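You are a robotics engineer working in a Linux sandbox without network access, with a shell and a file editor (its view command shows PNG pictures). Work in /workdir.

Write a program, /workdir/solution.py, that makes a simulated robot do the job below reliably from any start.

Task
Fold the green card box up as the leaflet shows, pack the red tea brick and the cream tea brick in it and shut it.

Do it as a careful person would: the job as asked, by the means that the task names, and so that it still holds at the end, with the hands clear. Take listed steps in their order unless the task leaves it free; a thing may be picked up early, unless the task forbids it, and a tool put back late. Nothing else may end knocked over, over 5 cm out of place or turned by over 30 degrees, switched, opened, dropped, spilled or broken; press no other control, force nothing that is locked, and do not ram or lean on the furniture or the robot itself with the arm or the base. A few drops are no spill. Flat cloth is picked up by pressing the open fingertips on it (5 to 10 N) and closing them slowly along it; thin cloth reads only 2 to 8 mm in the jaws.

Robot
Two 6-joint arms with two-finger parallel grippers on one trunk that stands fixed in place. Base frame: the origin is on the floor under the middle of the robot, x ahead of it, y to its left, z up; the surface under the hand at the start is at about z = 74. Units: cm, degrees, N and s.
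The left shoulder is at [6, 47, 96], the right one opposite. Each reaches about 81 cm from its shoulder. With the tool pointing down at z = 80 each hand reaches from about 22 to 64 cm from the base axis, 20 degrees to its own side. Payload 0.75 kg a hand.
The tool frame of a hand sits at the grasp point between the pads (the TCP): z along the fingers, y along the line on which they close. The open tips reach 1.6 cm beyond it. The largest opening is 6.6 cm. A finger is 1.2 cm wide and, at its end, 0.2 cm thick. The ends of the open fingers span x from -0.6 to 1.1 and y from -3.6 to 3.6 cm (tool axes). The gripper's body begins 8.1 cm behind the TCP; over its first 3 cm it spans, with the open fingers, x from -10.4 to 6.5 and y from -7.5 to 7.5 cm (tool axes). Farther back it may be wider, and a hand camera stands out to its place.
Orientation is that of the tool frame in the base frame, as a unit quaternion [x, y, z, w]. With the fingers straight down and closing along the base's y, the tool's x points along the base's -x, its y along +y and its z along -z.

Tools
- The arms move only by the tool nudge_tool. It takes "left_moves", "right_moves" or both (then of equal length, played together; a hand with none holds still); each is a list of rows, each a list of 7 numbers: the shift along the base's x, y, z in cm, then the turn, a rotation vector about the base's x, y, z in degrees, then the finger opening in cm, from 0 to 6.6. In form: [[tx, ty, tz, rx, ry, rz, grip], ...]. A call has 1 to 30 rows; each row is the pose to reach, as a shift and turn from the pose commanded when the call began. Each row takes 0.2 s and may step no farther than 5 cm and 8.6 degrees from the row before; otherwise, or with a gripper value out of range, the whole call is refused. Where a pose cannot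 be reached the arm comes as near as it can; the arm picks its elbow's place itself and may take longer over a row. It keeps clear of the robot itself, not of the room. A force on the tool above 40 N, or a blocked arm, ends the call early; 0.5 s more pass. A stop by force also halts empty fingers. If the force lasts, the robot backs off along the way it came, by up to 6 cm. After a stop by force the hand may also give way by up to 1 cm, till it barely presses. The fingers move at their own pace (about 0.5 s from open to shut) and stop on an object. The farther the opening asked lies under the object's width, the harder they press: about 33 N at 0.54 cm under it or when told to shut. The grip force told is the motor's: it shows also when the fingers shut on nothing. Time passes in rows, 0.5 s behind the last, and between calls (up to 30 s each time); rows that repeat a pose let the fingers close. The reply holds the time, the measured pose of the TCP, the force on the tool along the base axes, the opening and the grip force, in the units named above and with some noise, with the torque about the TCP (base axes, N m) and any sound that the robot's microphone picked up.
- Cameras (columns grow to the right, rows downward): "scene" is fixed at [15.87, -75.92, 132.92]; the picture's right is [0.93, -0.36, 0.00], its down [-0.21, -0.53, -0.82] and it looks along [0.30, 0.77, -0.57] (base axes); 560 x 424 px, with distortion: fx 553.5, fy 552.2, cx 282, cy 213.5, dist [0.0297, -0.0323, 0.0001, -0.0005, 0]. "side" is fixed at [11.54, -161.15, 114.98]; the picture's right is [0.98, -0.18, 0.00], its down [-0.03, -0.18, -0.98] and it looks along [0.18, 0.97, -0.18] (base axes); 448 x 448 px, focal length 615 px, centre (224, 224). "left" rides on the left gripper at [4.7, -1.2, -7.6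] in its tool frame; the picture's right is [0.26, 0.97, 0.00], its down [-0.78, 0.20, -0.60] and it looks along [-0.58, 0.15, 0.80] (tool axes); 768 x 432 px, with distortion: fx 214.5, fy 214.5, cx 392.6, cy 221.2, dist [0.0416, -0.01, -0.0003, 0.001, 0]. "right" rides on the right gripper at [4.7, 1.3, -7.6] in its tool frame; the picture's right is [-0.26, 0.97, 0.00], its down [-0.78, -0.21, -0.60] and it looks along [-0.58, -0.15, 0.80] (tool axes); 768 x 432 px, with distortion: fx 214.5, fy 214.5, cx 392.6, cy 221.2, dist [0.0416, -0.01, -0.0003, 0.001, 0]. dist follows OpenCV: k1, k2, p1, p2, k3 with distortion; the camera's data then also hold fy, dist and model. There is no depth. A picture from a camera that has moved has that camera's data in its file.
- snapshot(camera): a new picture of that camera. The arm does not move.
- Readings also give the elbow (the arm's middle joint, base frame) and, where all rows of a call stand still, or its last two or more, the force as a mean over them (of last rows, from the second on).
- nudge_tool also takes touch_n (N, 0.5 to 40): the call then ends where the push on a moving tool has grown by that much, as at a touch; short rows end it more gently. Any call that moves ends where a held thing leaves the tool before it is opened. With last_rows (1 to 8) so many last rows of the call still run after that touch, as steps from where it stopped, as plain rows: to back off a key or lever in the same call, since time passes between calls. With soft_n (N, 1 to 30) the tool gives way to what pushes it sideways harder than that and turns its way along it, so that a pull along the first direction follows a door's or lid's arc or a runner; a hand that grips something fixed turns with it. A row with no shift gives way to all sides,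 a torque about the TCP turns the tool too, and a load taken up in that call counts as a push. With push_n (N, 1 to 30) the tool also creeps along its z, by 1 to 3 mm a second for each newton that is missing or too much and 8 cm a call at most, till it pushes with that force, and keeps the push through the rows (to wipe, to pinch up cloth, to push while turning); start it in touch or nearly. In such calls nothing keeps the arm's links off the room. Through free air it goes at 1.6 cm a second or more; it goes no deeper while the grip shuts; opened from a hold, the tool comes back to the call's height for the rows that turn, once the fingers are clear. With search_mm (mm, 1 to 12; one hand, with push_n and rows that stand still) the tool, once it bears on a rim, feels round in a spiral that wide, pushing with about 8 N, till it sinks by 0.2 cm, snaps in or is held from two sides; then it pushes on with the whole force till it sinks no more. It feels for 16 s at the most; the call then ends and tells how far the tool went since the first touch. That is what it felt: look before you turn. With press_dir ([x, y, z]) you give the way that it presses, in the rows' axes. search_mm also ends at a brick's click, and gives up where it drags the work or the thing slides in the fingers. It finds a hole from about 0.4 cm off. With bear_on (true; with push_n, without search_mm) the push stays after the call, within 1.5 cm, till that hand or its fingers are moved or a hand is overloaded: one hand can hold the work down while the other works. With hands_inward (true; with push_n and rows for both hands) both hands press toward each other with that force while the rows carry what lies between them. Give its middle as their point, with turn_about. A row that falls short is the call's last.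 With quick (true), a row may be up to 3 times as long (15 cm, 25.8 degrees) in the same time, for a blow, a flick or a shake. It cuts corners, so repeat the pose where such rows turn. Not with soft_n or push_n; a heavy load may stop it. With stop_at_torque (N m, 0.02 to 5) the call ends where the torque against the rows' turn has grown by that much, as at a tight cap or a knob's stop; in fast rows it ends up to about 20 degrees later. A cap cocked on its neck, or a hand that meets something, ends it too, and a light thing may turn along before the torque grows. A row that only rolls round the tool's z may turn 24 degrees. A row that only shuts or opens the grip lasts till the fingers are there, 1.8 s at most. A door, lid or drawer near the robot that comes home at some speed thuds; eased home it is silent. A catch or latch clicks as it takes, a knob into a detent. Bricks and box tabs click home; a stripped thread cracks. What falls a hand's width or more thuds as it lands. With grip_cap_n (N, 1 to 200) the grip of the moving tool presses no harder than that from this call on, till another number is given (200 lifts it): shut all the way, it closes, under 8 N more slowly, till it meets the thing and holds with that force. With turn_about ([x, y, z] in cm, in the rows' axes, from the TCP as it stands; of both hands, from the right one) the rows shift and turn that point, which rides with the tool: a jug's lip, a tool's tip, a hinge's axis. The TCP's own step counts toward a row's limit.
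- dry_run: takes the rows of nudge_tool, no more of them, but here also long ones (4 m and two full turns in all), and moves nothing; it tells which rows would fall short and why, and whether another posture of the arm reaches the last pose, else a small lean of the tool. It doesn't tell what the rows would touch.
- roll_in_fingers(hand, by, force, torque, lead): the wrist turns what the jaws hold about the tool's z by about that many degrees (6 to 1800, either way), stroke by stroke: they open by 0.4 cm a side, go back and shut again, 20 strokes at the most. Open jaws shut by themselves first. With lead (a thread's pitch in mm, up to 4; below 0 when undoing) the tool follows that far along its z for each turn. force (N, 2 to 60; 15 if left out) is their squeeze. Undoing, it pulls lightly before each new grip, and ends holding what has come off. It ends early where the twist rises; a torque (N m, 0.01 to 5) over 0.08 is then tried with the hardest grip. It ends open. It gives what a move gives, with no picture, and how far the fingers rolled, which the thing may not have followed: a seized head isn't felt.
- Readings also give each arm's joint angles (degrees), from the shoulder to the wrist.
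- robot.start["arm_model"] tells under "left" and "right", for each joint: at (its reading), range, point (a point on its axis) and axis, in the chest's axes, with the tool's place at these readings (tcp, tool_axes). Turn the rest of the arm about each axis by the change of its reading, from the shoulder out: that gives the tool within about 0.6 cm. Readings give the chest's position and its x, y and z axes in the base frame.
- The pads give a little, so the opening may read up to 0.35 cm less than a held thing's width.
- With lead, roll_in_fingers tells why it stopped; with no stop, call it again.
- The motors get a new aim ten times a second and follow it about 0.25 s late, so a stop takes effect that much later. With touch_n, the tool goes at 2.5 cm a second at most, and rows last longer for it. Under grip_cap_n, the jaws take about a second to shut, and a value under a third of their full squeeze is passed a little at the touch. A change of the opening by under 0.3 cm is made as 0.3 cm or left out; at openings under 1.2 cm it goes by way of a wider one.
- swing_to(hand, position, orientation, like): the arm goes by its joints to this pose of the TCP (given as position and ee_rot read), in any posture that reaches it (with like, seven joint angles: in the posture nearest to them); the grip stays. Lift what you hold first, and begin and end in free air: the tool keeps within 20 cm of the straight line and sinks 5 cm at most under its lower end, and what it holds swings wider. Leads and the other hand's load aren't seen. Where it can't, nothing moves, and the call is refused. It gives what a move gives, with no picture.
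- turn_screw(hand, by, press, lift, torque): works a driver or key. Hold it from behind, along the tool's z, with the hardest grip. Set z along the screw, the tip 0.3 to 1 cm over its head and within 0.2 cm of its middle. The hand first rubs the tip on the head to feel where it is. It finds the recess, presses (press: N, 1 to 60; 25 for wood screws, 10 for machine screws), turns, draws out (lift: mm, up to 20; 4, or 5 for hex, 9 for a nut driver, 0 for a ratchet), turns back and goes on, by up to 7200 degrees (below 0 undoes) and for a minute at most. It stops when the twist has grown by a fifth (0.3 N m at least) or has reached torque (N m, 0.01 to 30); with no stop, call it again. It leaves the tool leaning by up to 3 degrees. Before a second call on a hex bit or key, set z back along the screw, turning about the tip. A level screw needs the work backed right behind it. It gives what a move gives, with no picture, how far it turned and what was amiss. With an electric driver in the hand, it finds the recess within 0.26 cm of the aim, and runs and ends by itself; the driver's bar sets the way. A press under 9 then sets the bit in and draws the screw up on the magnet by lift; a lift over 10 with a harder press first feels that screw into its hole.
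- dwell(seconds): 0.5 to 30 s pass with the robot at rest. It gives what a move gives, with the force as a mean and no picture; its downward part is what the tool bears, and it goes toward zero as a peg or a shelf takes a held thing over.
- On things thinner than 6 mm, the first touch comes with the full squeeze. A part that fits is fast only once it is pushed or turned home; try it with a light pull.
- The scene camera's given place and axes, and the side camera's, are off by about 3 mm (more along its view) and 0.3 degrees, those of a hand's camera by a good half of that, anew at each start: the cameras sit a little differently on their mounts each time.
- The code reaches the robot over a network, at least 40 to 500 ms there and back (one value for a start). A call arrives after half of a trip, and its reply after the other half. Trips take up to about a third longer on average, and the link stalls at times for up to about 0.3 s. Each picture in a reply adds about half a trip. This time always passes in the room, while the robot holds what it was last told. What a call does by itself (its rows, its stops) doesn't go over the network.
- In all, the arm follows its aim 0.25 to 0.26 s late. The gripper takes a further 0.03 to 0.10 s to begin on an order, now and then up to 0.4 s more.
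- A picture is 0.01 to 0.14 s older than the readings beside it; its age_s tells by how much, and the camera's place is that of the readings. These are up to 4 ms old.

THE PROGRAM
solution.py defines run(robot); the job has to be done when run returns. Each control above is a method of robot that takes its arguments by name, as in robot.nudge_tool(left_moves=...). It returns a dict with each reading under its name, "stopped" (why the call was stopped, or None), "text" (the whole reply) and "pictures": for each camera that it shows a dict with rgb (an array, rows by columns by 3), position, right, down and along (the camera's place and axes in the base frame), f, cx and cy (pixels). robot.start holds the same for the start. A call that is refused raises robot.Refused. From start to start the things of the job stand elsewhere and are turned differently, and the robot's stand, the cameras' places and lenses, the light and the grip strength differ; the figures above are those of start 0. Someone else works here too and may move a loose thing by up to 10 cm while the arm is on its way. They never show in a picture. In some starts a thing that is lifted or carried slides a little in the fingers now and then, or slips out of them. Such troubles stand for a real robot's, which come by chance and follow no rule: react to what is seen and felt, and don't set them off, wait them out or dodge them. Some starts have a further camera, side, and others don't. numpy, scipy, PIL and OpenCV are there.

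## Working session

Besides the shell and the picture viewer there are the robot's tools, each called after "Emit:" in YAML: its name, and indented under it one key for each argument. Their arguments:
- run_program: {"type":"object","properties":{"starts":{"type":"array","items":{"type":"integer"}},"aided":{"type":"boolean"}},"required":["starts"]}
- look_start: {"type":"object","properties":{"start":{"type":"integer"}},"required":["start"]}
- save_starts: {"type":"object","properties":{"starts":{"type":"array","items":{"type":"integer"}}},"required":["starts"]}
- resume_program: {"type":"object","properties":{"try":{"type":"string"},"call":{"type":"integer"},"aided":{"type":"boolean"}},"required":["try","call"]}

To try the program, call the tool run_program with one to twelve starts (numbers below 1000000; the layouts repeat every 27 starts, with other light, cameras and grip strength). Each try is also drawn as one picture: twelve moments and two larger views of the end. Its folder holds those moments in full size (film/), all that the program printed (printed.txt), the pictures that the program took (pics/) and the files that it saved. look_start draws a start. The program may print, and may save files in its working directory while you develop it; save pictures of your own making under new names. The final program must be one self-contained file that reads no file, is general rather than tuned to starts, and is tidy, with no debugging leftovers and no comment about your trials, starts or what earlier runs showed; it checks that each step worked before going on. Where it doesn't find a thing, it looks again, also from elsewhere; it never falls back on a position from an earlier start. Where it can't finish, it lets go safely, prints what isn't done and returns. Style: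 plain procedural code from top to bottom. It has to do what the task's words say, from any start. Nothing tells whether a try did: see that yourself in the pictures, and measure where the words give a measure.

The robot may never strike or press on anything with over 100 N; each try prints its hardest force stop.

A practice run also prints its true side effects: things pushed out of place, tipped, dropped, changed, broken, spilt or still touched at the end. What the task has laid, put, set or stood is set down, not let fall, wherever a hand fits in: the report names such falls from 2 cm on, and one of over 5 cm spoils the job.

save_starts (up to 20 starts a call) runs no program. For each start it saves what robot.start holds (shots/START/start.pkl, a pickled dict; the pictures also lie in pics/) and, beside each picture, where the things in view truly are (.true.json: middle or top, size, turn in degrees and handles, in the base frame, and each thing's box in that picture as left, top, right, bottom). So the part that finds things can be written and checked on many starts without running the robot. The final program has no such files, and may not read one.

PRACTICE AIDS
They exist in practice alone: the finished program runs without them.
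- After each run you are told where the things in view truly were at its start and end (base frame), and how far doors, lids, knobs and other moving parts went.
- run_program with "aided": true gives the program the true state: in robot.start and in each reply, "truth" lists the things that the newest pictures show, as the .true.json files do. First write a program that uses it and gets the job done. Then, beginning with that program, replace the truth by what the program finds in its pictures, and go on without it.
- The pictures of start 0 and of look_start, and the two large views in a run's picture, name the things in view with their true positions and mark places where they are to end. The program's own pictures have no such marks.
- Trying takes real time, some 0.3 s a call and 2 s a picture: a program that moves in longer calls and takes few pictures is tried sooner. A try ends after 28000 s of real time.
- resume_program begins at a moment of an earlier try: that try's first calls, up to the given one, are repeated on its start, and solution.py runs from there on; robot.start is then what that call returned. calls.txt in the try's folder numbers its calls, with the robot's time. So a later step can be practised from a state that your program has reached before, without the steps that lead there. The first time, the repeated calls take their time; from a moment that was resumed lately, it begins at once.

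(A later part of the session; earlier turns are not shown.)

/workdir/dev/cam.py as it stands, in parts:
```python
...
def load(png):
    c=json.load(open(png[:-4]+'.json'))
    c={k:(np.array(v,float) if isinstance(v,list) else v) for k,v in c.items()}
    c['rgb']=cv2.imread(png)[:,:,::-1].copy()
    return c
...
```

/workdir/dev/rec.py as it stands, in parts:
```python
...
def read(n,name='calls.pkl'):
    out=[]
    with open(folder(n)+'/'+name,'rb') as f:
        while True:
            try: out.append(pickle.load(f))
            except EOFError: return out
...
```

```bash
cd /workdir
cat dev/rec.py dev/show.py; ls shots/0 shots/0/pics; cat shots/0/pics/*scene*.true.json | head -c 2500; cat dev/vis.py | head -60; python - <<'EOF'
import cv2,numpy as np,glob
ims=[cv2.imread(glob.glob(f'/workdir/shots/{s}/pics/*scene.png')[0]) for s in (0,3,6,7,9,12,16,17,21)]
print([i.shape for i in ims])
ims=[cv2.resize(i,(560,424)) for i in ims]
cv2.imwrite('/workdir/v.png',np.vstack([np.hstack(ims[k:k+3]) for k in (0,3,6)]))
EOF
```

```text
import pickle,glob,os,json,sys,io,cv2,numpy as np,time
def pack(r):
    r=dict(r)
    if r.get('pictures'): r['pictures']={k:dict(v,rgb=cv2.imencode('.png',v['rgb'],[cv2.IMWRITE_PNG_COMPRESSION,1])[1]) for k,v in r['pictures'].items()}
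    return r
def unpack(r):
    r=dict(r)
    if r.get('pictures'): r['pictures']={k:dict(v,rgb=cv2.imdecode(v['rgb'],1)) for k,v in r['pictures'].items()}
    return r
def folder(n):
    n=str(n).split('_'); return sorted(glob.glob(f'/workdir/runs/{int(n[0]):03d}_start'+(n[1] if n[1:] else '*')))[0]
def read(n,name='calls.pkl'):
    out=[]
    with open(folder(n)+'/'+name,'rb') as f:
        while True:
            try: out.append(pickle.load(f))
            except EOFError: return out
class Rec:
    """records every reply; numbering goes on from n"""
    def __init__(s,robot,n=0):
        s.rb=robot; s.Refused=robot.Refused; s.n=n; s.f=open('calls.pkl','wb'); s.start=robot.start
        for k in range(n): s.keep(('old',{},{}))
        s.keep(('start',{},pack(s.start)))
    def keep(s,x): pickle.dump(x,s.f); s.f.flush()
    def __getattr__(s,name):
        def call(**kw):
            r=getattr(s.rb,name)(**kw); s.n+=1; s.keep((name,kw,pack(r))); return r
        return call
import sys; sys.path.insert(0,'/workdir/dev')
from rec import *
# show.py RUN cams idx... [-s scale] [-c cols] [-r x0,y0,x1,y1] [-f firstcall]
a=sys.argv[1:]
def opt(k,d):
    if k in a:
        i=a.index(k); v=a[i+1]; del a[i:i+2]; return v
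    return d
sc=float(opt('-s',1)); cols=int(opt('-c',2)); crop=opt('-r',None); out=opt('-o','/workdir/v.png'); first=int(opt('-f',0)); last=int(opt('-l',99999))
L=[(n,x) for n,x in enumerate(read(a[0])) if x[0]=='snapshot' and x[1]['camera'] in a[1].split(',') and first<=n<=last]
if a[2:]: L=[(n,x) for n,x in L if str(n) in a[2:]]
ims=[]
for n,x in L:
    cam=x[1]['camera']; im=unpack(x[2])['pictures'][cam]['rgb'][:,:,::-1]
    if cam in('left','right'): im=im[::-1,::-1]
    if crop: x0,y0,x1,y1=map(int,crop.split(',')); im=im[y0:y1,x0:x1]
    im=cv2.resize(im,None,fx=sc,fy=sc,interpolation=cv2.INTER_CUBIC if sc>1 else cv2.INTER_AREA)
    cv2.putText(im,f'#{n}',(4,16),0,0.55,(0,255,255),2); ims.append(im)
H=max(i.shape[0] for i in ims); Wd=max(i.shape[1] for i in ims)
ims=[cv2.copyMakeBorder(i,0,H-i.shape[0],0,Wd-i.shape[1],0) for i in ims]
while len(ims)%cols: ims.append(ims[0]*0)
cv2.imwrite(out,np.vstack([np.hstack(ims[i:i+cols]) for i in range(0,len(ims),cols)]))
print([n for n,x in L])
shots/0:
pics
start.pkl

shots/0/pics:
000_left.json
000_left.png
000_left.true.json
000_right.json
000_right.png
000_right.true.json
000_scene.json
000_scene.png
000_scene.true.json
000_side.json
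000_side.png
000_side.true.json
{"time_s": 0.0, "things": [{"name": "green card box", "centre": [45.2, 8.4, 74.1], "size": [15.3, 13.8, 0.3], "yaw": 165.0, "tilt": 0, "foot_top_z": [74.0, 74.3], "box": [226, 179, 312, 224]}, {"name": "tea brick", "centre": [38.1, -31.0, 74.8], "size": [9.0, 4.4, 1.7], "yaw": -2.0, "tilt": 0, "foot_top_z": [74.0, 75.7], "box": [280, 336, 353, 383]}, {"name": "green card box inside", "top": [45.1, 8.3, 74.3], "size": [12.6, 10.1], "yaw": 165.0}, {"name": "tea brick", "centre": [57.0, -30.6, 74.8], "size": [9.0, 4.4, 1.7], "yaw": 46.0, "tilt": 0, "foot_top_z": [74.0, 75.7], "box": [413, 294, 456, 350]}, {"name": "green card box right side", "centre": [35.8, 11.0, 74.1], "moves": "turns", "axis": [0.26, 0.96, 0.0], "pivot": [37.8, 10.5, 74.1], "now": 0.0, "shut_open": [90.0, 0.0], "box": [205, 184, 228, 224]}, {"name": "green card box right front ear", "centre": [38.3, 19.8, 74.1], "handles": [[39.2, 21.6, 74.1]], "moves": "turns", "axis": [0.96, -0.26, 0.0], "pivot": [37.5, 17.3, 74.1], "now": -0.0, "shut_open": [90.0, 0.0], "box": [207, 170, 225, 185]}, {"name": "green card box right back ear", "centre": [33.5, 2.4, 74.1], "handles": [[33.4, 0.6, 74.1]], "moves": "turns", "axis": [-0.96, 0.26, 0.0], "pivot": [34.0, 4.7, 74.1], "now": 0.0, "shut_open": [90.0, 0.0], "box": [206, 222, 226, 240]}, {"name": "green card box front wall", "centre": [47.6, 17.1, 74.1], "moves": "turns", "axis": [0.96, -0.26, 0.0], "pivot": [47.0, 15.1, 74.1], "now": -0.0, "shut_open": [90.0, 0.0], "box": [225, 169, 302, 184]}, {"name": "green card box back wall", "centre": [42.8, -0.2, 74.1], "moves": "turns", "axis": [-0.96, 0.26, 0.0], "pivot": [43.4, 1.8, 74.1], "now": -0.0, "shut_open": [90.0, 0.0], "box": [228, 218, 315, 238]}, {"name": "green card box wall top",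 "centre": [48.2, 19.4, 74.1], "moves": "turns", "axis": [0.96, -0.26, 0.0], "pivot": [48.1, 19.0, 74.1], "now": -0.0, "shut_open": [90.0, 0.0], "box": [228, 168, 298, 172]}, {"name": "green card box inner wall", "centre": [48.8, 21.7, 74.1], "handles": [[49.1, 22.8, 74.1]], "moves": "turns", "axis": [0.96, -0.26, 0.0], "pivot": [48.3, 19.7, 74.1], "now": 0.0, "shut_open": [90.0, 0.0], "box": [228, 158, 297, 171]}, {"name": "green card box right lid wing", "centre": [32.1, -6.3, 74.1], "handles": [[30.9, -6.9, 74.1]], "moves": "turns", "axis": [0.26, 0.96, 0.0], "pivot": [33.6, -6.5, 74.1], "now": 0.0, "shut_open": [90.0, 0.0], "box": [211, 239, 232, 284]}, {"name": "green card box lid", "centre": [40.6, -8.4, 74.1], "import numpy as np, cv2
from scipy.spatial.transform import Rotation as R
from scipy import ndimage
from lib import *
CARD=0.27
def mirror(half): return half+[(u,-v) for u,v in reversed(half)]
# name: parent, hinge point, hinge axis, outline (flat)
PANELS={'base':(None,None,None,mirror([(-6.9,7.65),(6.92,7.65)])),
 'front':('base',(6.92,0),(0,-1),mirror([(6.92,7.65),(11.02,7.65)])),
 'top':('front',(11.02,0),(0,-1),mirror([(11.02,7.35),(11.7,7.35)])),
 'inner':('top',(11.7,0),(0,-1),mirror([(11.7,7.35),(15.75,7.1),(15.75,5.9),(16.05,5.8),(16.05,2.6),(15.75,2.5)])),
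 'back':('base',(-6.9,0),(0,1),mirror([(-11.01,7.55),(-6.9,7.55)])),
 'lid':('back',(-11.01,0),(0,1),mirror([(-23.8,7.2),(-11.01,7.2)])),
 'flap':('lid',(-23.8,0),(0,1),mirror([(-27.0,5.55),(-23.8,6.7)]))}
for s,n in ((1,'+'),(-1,'-')):
    for name,parent,hp,ax,poly in (
        ('side','base',(0,7.65),(s,0),[(-6.57,7.65),(-6.57,11.8),(6.57,11.8),(6.57,7.65)]),
        ('fear','side'+n,(6.57,0),(0,-1),[(6.57,7.95),(6.57,11.6),(10.25,11.6),(12.05,10.6),(12.05,7.95)]),
        ('bear','side'+n,(-6.57,0),(0,1),[(-11.35,7.95),(-11.35,10.55),(-9.3,11.6),(-6.57,11.6),(-6.57,7.95)]),
        ('wing','lid',(0,7.2),(s,0),[(-23.0,7.2),(-21.75,10.55),(-15.1,10.55),(-13.8,9.93),(-12.7,9.15),(-11.9,8.3),(-11.45,7.2)])):
        PANELS[name+n]=(parent,(hp[0],s*hp[1]),ax,[(u,s*v) for u,v in poly][::s])
NAMES=list(PANELS); HINGES=NAMES[1:]
SLOTS=[[(6.25,s*2.4),(6.7,s*2.4),(6.7,s*6.0),(6.25,s*6.0)][::s] for s in (1,-1)]
def rodr(v): return cv2.Rodrigues(np.asarray(v,float))[0]
def panel_frames(x):
    """x: x,y,yaw(deg), hinge angles"""
    Rs=[rodr([0,0,np.radians(x[2])])]; ts=[np.array([x[0],x[1],TABLE+CARD/2])]
    for k,n in enumerate(HINGES):
        par,hp,ax,_=PANELS[n]; j=NAMES.index(par); hp=np.array([*hp,0.])
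        Q=rodr(np.array([*ax,0.])*np.radians(x[3+k]))
        Rs.append(Rs[j]@Q); ts.append(ts[j]+Rs[j]@(hp-Q@hp))
    return np.array(Rs),np.array(ts)
def inside(poly,P):
    poly=np.array(poly); a=poly; b=np.roll(poly,-1,0)
    x,y=P[:,0:1],P[:,1:2]
    dy=np.where(b[:,1]==a[:,1],1e-9,b[:,1]-a[:,1])
    return (((a[:,1]>y)!=(b[:,1]>y))&(x<a[:,0]+(y-a[:,1])*(b[:,0]-a[:,0])/dy)).sum(1)%2==1
def samples(step=0.4):
    out=[]; e=0
    for k,n in enumerate(NAMES):
        for poly in [PANELS[n][3]]+(SLOTS if k==0 else []):
            for a,b in zip(poly,poly[1:]+poly[:1]):
                a=np.array(a); b=np.array(b); L=np.linalg.norm(b-a); d=(b-a)/L; m=int(L/step); e+=1
                for f in (np.arange(m)+0.5)/max(m,1):
                    p=a+(b-a)*f; nrm=np.array([-d[1],d[0]])
                    if L>1 and min(f,1-f)*L<0.15: continue
                    if poly not in SLOTS and any(inside(PANELS[o][3],(p+0.03*nrm)[None])[0] for o in NAMES if o!=n and (PANELS[o][0]==n or PANELS[n][0]==o)): continue
                    out.append([k,*p,*nrm,e])
    return np.array(out)
S=samples(); SK=S[:,0].astype(int)
def project(c,P):
    d=(P-c['p'])@c['R']; z=np.maximum(d[...,2],1e-3); x=d[...,0]/z; y=d[...,1]/z
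    r2=np.minimum(x*x+y*y,4.6); k1,k2,p1,p2,k3=c['dist']; rad=1+k1*r2+k2*r2*r2+k3*r2**3
    return np.stack([c['cx']+c['f']*(x*rad+2*p1*x*y+p2*(r2+2*x*x)),c['cy']+c['fy']*(y*rad+p1*(r2+2*y*y)+2*p2*x*y)],-1)
def camera(pic):
    M=np.column_stack([pic['right'],pic['down'],pic['along']]); U,_,V=np.linalg.svd(M)
    return dict(p=np.array(pic['position'],float),R=U@V,f=pic['f'],fy=pic.get('fy',pic['f']),cx=pic['cx'],cy=pic['cy'],dist=pic.get('dist',np.zeros(5)))
def greenness(rgb):
    im=cv2.GaussianBlur(rgb.astype('f4'),(0,0),0.7)
    return (im[...,1]-0.5*(im[...,0]+im[...,2]))/(im[...,1]+12)
[(424, 560, 3), (424, 560, 3), (424, 560, 3), (424, 560, 3), (424, 560, 3), (424, 560, 3), (424, 560, 3), (424, 560, 3), (424, 560, 3)]
```

View /workdir/v.png

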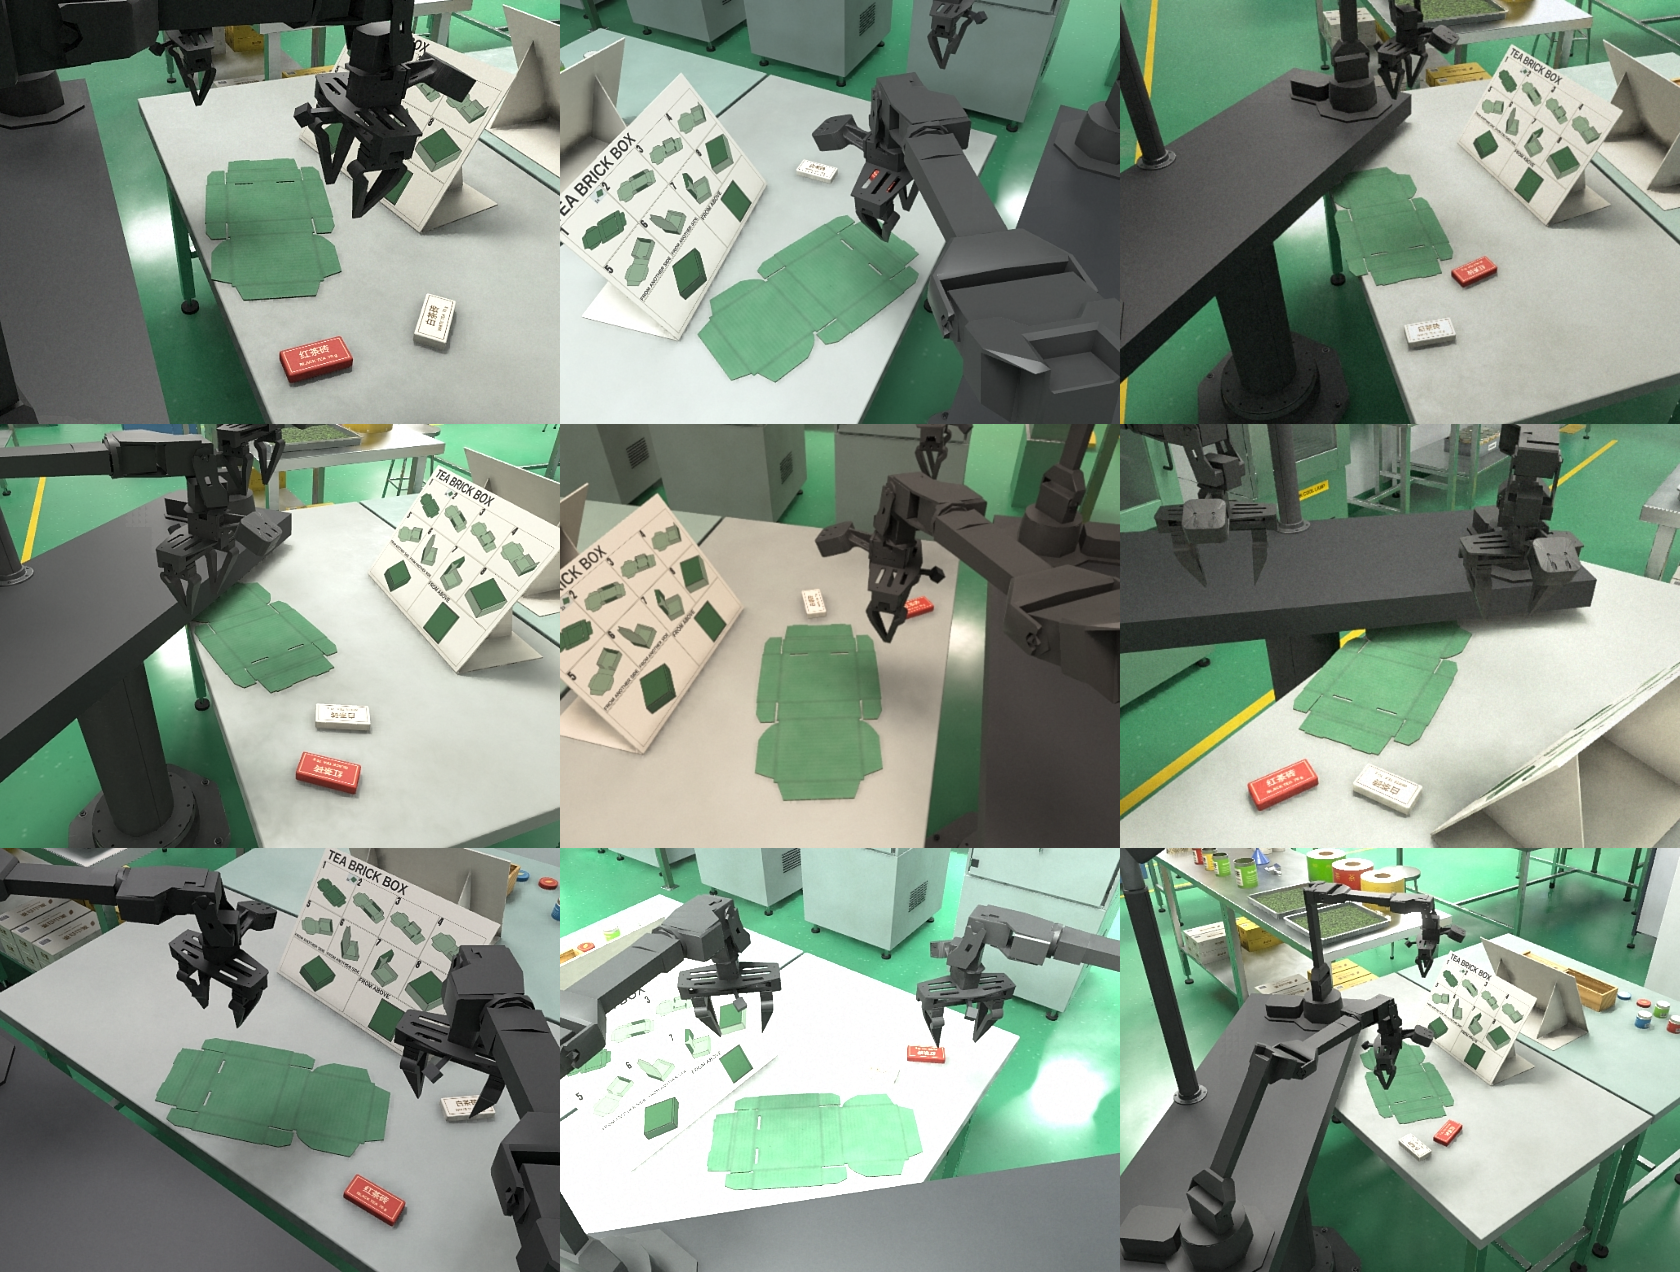

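```bash
cd /workdir; python - <<'EOF'
import cv2,numpy as np,glob,json
ims=[cv2.imread(f'/workdir/shots/{s}/pics/000_{c}.png')[::-1,::-1] for s in (17,12,9,3) for c in ('left','right')]
cv2.imwrite('/workdir/v.png',np.vstack([np.hstack(ims[k:k+2]) for k in (0,2,4,6)]))
for s in range(27):
    T={}
    for f in glob.glob(f'/workdir/shots/{s}/pics/*.true.json'):
        for t in json.load(open(f))['things']:
            if 'green card' not in t['name']: T[(t['name'],tuple(t.get('centre',t.get('top',[0]))))]=t
    out=[]
    for (n,c),t in T.items():
        if c[0]<110 and abs(c[1])<70 and c[2]>70: out.append(f"{n[:9]} ({c[0]:.0f},{c[1]:.0f},{t.get('yaw',0):.0f})"+(f" z{c[2]:.0f} {t.get('size')}" if 'brick' not in n and s==0 else ''))
    print(s,' '.join(sorted(out)))
EOF
```

```text
0 tea brick (38,-31,-2) tea brick (57,-31,46)
1 tea brick (37,-29,79) tea brick (59,-33,60)
2 tea brick (40,-33,170) tea brick (61,-27,-7)
3 tea brick (48,-25,149) tea brick (64,-20,-175)
4 tea brick (44,-23,104) tea brick (56,-31,-5)
5 tea brick (40,-23,-140) tea brick (64,-21,-9)
6 tea brick (58,-12,39) tea brick (59,8,-122)
7 tea brick (56,-1,-158) tea brick (58,-12,-172)
8 tea brick (52,6,-110) tea brick (59,-12,-24)
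9 tea brick (34,-27,-141) tea brick (56,-23,-65)
10 tea brick (37,-27,93) tea brick (59,-22,-167)
11 box leafl (75,-6,-103) tea brick (38,-35,93) tea brick (49,-32,-127)
12 box leafl (62,38,-62) tea brick (52,-4,111) tea brick (55,11,-129)
13 tea brick (28,-24,-153) tea brick (41,-29,58)
14 tea brick (31,-26,25) tea brick (48,-27,7)
15 tea brick (42,-27,-71) tea brick (58,-27,-93)
16 tea brick (34,-23,-88) tea brick (60,-27,-47)
17 box leafl (55,44,-47) tea brick (53,-0,59) tea brick (56,-13,75)
18 tea brick (35,-23,-101) tea brick (56,-35,-24)
19 tea brick (53,-1,-149) tea brick (60,-18,-140)
20 tea brick (40,-22,-54) tea brick (54,-25,-113)
21 box leafl (56,48,-50) tea brick (42,-5,135) tea brick (51,2,-117)
22 tea brick (37,-24,120) tea brick (65,-19,-94)
23 tea brick (45,-24,150) tea brick (47,-35,3)
24 tea brick (36,-26,158) tea brick (54,-30,145)
25 tea brick (32,-23,-22) tea brick (55,-33,53)
26 tea brick (54,-15,51) tea brick (62,17,143)
```

View /workdir/v.png

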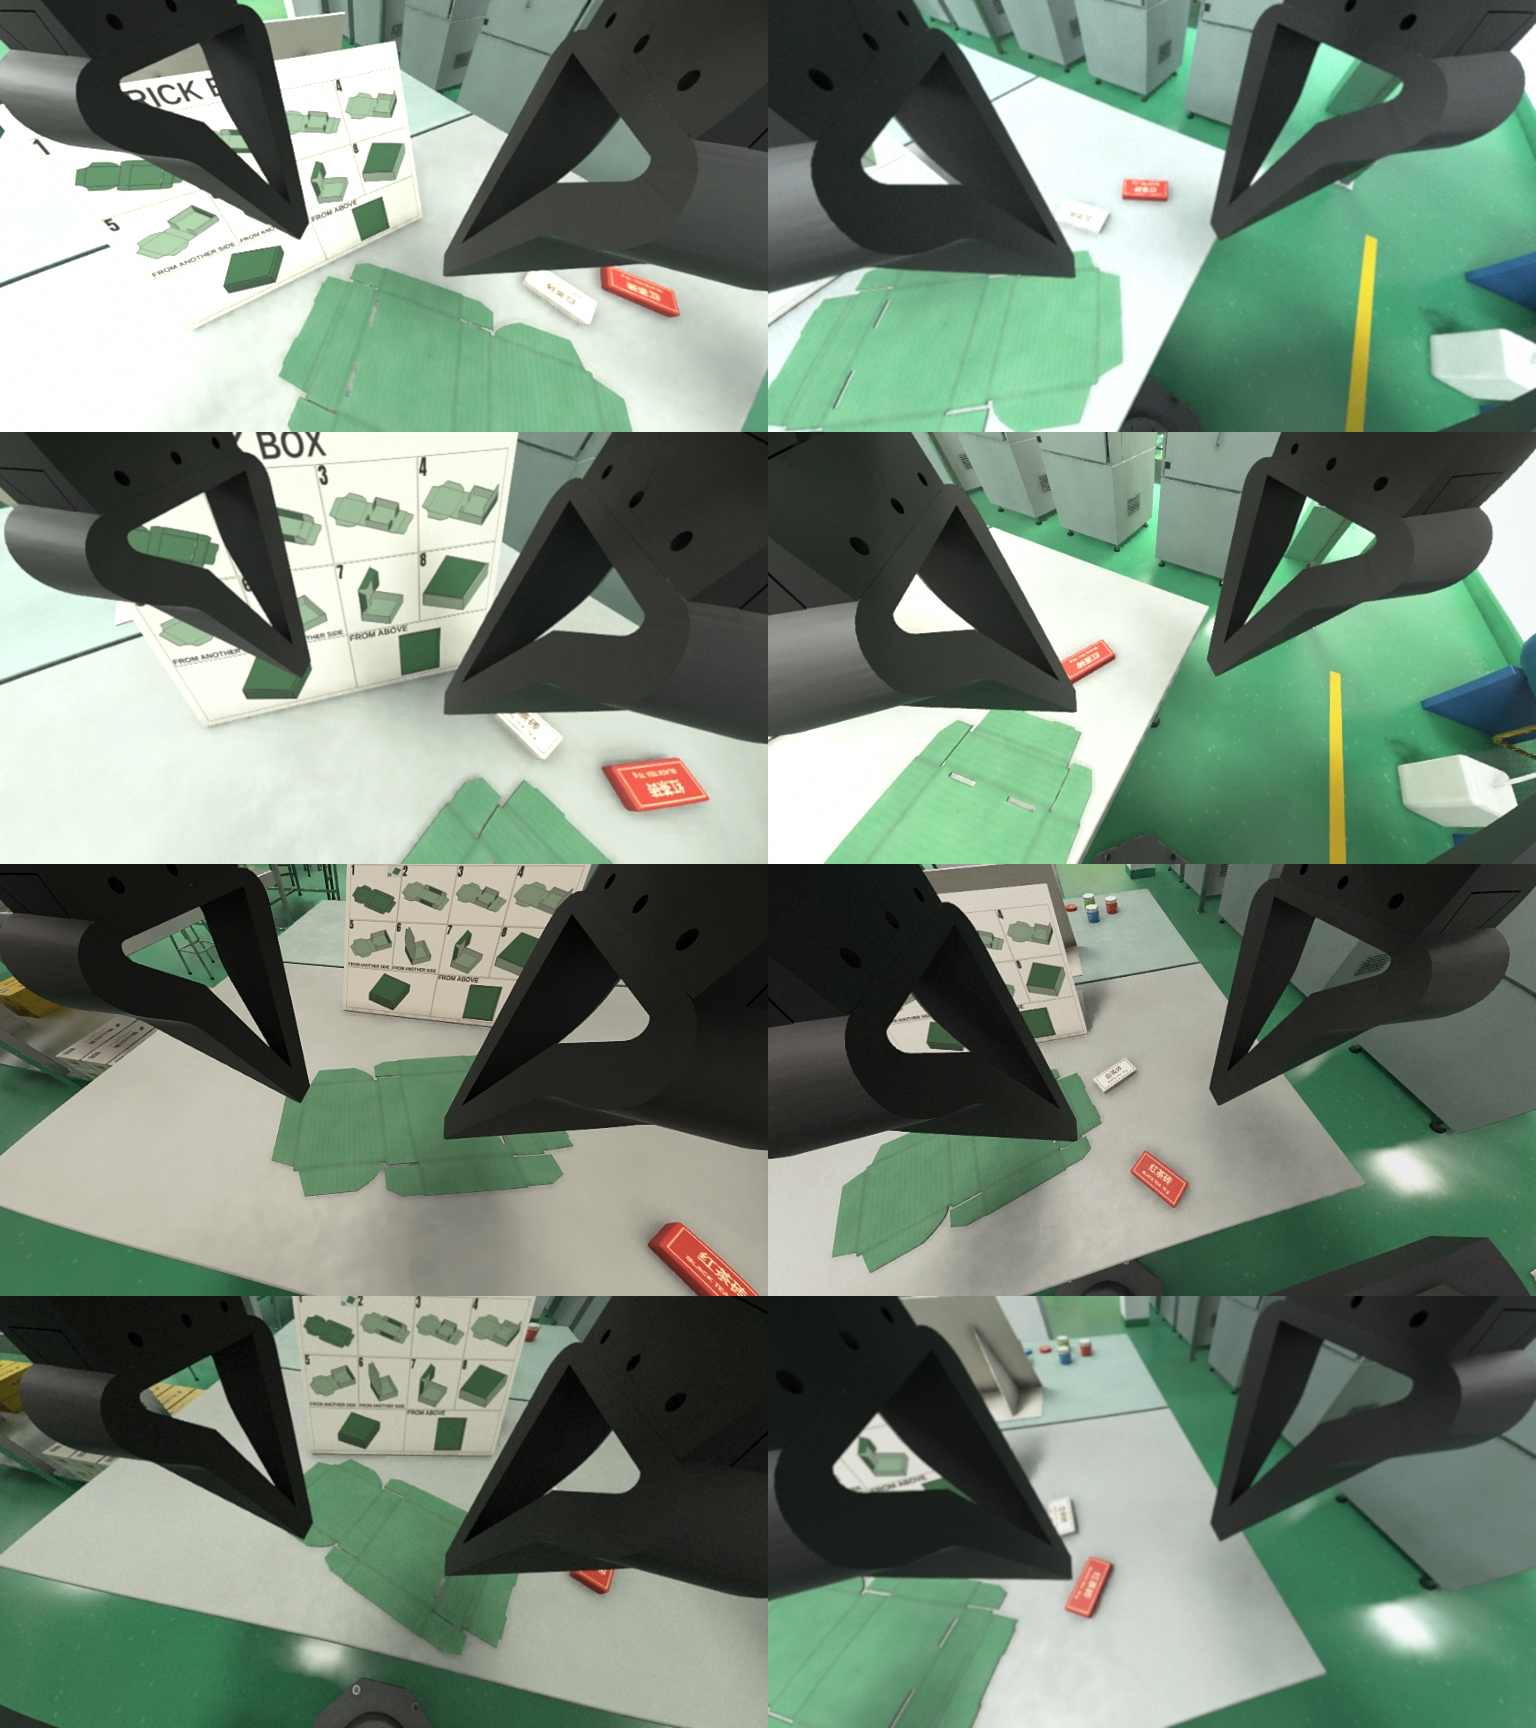

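```bash
cd /workdir; python - <<'EOF'
import sys; sys.path.insert(0,'dev')
from rec import *
for r in (60,61,62,68,70):
    L=read(r); print(r,[(n,x[1]['camera'][0]) for n,x in enumerate(L) if x[0]=='snapshot' and x[1]['camera'] in('left','right')])
EOF
sed -n 1,200p runs/061_start20/printed.txt | cut -c1-200 | tail -32; ls runs | tail -3; du -sh runs; df -h /workdir | tail -1
```

```text
60 [(24, 'l'), (27, 'l'), (40, 'l'), (44, 'l'), (53, 'l'), (57, 'l'), (63, 'l'), (68, 'l'), (75, 'l'), (79, 'l'), (85, 'l'), (90, 'l'), (97, 'l'), (101, 'l'), (106, 'l'), (111, 'l'), (118, 'l'), (123, 'l'), (132, 'l'), (135, 'l'), (147, 'l'), (151, 'l'), (158, 'l'), (162, 'l'), (171, 'l'), (175, 'l'), (180, 'l'), (185, 'l'), (191, 'l'), (195, 'l'), (200, 'l'), (205, 'l'), (210, 'l'), (215, 'l'), (220, 'l'), (225, 'l'), (233, 'l')]
61 [(59, 'l'), (64, 'l'), (69, 'l'), (77, 'l'), (80, 'l'), (93, 'l'), (97, 'l'), (106, 'l'), (110, 'l'), (115, 'l'), (120, 'l'), (128, 'l'), (140, 'l'), (145, 'l'), (160, 'l'), (165, 'l'), (173, 'l'), (178, 'l'), (197, 'r'), (202, 'r'), (208, 'l')]
62 [(217, 'l'), (228, 'r'), (230, 'r'), (232, 'r'), (237, 'r'), (239, 'r'), (241, 'r'), (243, 'r'), (245, 'r'), (247, 'r'), (249, 'r'), (251, 'r'), (253, 'r'), (255, 'r'), (258, 'r'), (271, 'r'), (275, 'r'), (280, 'r'), (282, 'r'), (284, 'r'), (286, 'r'), (289, 'r'), (292, 'r'), (297, 'r'), (300, 'r'), (304, 'r')]
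68 [(439, 'l'), (451, 'l'), (455, 'l'), (464, 'l'), (468, 'l'), (471, 'l'), (477, 'l'), (482, 'l'), (495, 'l'), (502, 'l'), (508, 'l'), (515, 'l'), (521, 'r'), (532, 'r'), (543, 'r')]
70 [(589, 'r'), (594, 'r'), (599, 'r'), (604, 'r'), (610, 'r'), (614, 'r'), (618, 'r'), (624, 'r'), (628, 'r'), (634, 'r')]
#97 look TRUE (37.76,15.48,-49.9) s+=21 s-=82 
#106 prise side+ rest 21 a 1.9 lean -1.4 span 5.80 got (5.58, np.float64(-0.15))->3.67 f 0.2 is 103
#110 look TRUE (37.74,15.32,-49.9) s+=53 s-=82 
#115 bend side+ rest 53 g 2.03 f 2.9 tips [-0.18  4.94  0.41] [-0.19  6.64  1.51] want 150 is 135
#120 look TRUE (37.36,15.14,-49.7) s+=81 s-=82 
== mark side+ call 120
#128 look TRUE (39.88,13.10,-49.9) s+=80 s-=82 
front ear+ 1.3 left (1, 8)
#133 pin r tcp [14.39 -6.5   1.72] miss [ 0.13 -0.36 -0.29] rot [-0.6 -0.1 -0.4] F [ 1.  1. 17.] g 0.0 24.8 
#140 ear front ear+ got 0.2->0.23 want 147 is 142
#140  l tcp [5.03 6.93 4.61] miss [ 0.48 -0.09  0.29] rot [-0.  -0.6  1.4] F [ 0. -0.  4.] g 0.23 33.1 
#146 after TRUE (39.70,13.08,-49.3) s+=79 fe+=85 s-=82 
== mark front ear+ call 146
back ear+ 1.4 left (-1, 0)
#153 pin r tcp [13.48 -0.99  1.87] miss [-0.11 -0.43 -0.34] rot [-0.8  0.1  0.3] F [-1. -2. 18.] g 0.0 25.1 
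#160 ear back ear+ got 0.2->0.2 want 147 is 146
#160  l tcp [-3.91  6.65  4.46] miss [ 0.44 -0.36  0.03] rot [ 0.1 -0.4 -0.7] F [-1. -1.  0.] g 0.2 33.1 
#166 after TRUE (39.66,13.12,-48.8) s+=79 fe+=85 be+=87 s-=82 
== mark back ear+ call 166
back ear- 1.2 left (1, 0)
#173 ear back ear- got 0.2->0.2 want 147 is 146
#173  l tcp [-4.   -6.45  4.59] miss [0.35 0.31 0.21] rot [-0.3 -0.5  0.5] F [-1.  1.  1.] g 0.2 32.8 
#179 after TRUE (39.66,13.12,-48.8) front=-2 s+=79 fe+=85 be+=87 s-=83 be-=87 
== mark back ear- call 179
front ear- 1.3 right (1, 8)
#188 pin l tcp [-14.78   0.09   2.04] miss [-0.45 -0.03  0.03] rot [-0.2  0.7  0.3] F [-2. -0. 22.] g 0.0 25.7 
#197 ear front ear- got 0.2->0.2 want 147 is 147
#197  r tcp [ 4.32 -6.37  4.91] miss [0.36 0.12 0.48] rot [-0.4 -0.2 -0.3] F [-1.  4. -1.] g 0.2 33.1 
#203 after TRUE (39.80,13.23,-48.1) be+=87 s-=83 fe-=88 be-=87 
== mark front ear- call 203
#209 end TRUE (39.82,13.20,-48.5) s+=79 fe+=85 be+=87 s-=83 fe-=88 be-=87 
== mark ears call 209
068_start20
069_start20
070_start20
1.6G	runs
/dev/vda        252G  3.1G   79G   4% /
```

```bash
cd /workdir; python dev/show.py 61 left,right 110 145 178 208 -s 1 -c 2 -o /workdir/a.png; python dev/show.py 62 left,right 217 258 304 292 -s 1 -c 2 -o /workdir/b.png;  python dev/show.py 68 left,right 482 543 -s 1 -c 2 -o /workdir/c.png; python -c "
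import cv2,numpy as np
cv2.imwrite('v.png',np.vstack([cv2.imread(f) for f in ('a.png','b.png','c.png')]))"
```

```text
[110, 145, 178, 208]
[217, 258, 292, 304]
[482, 543]
```

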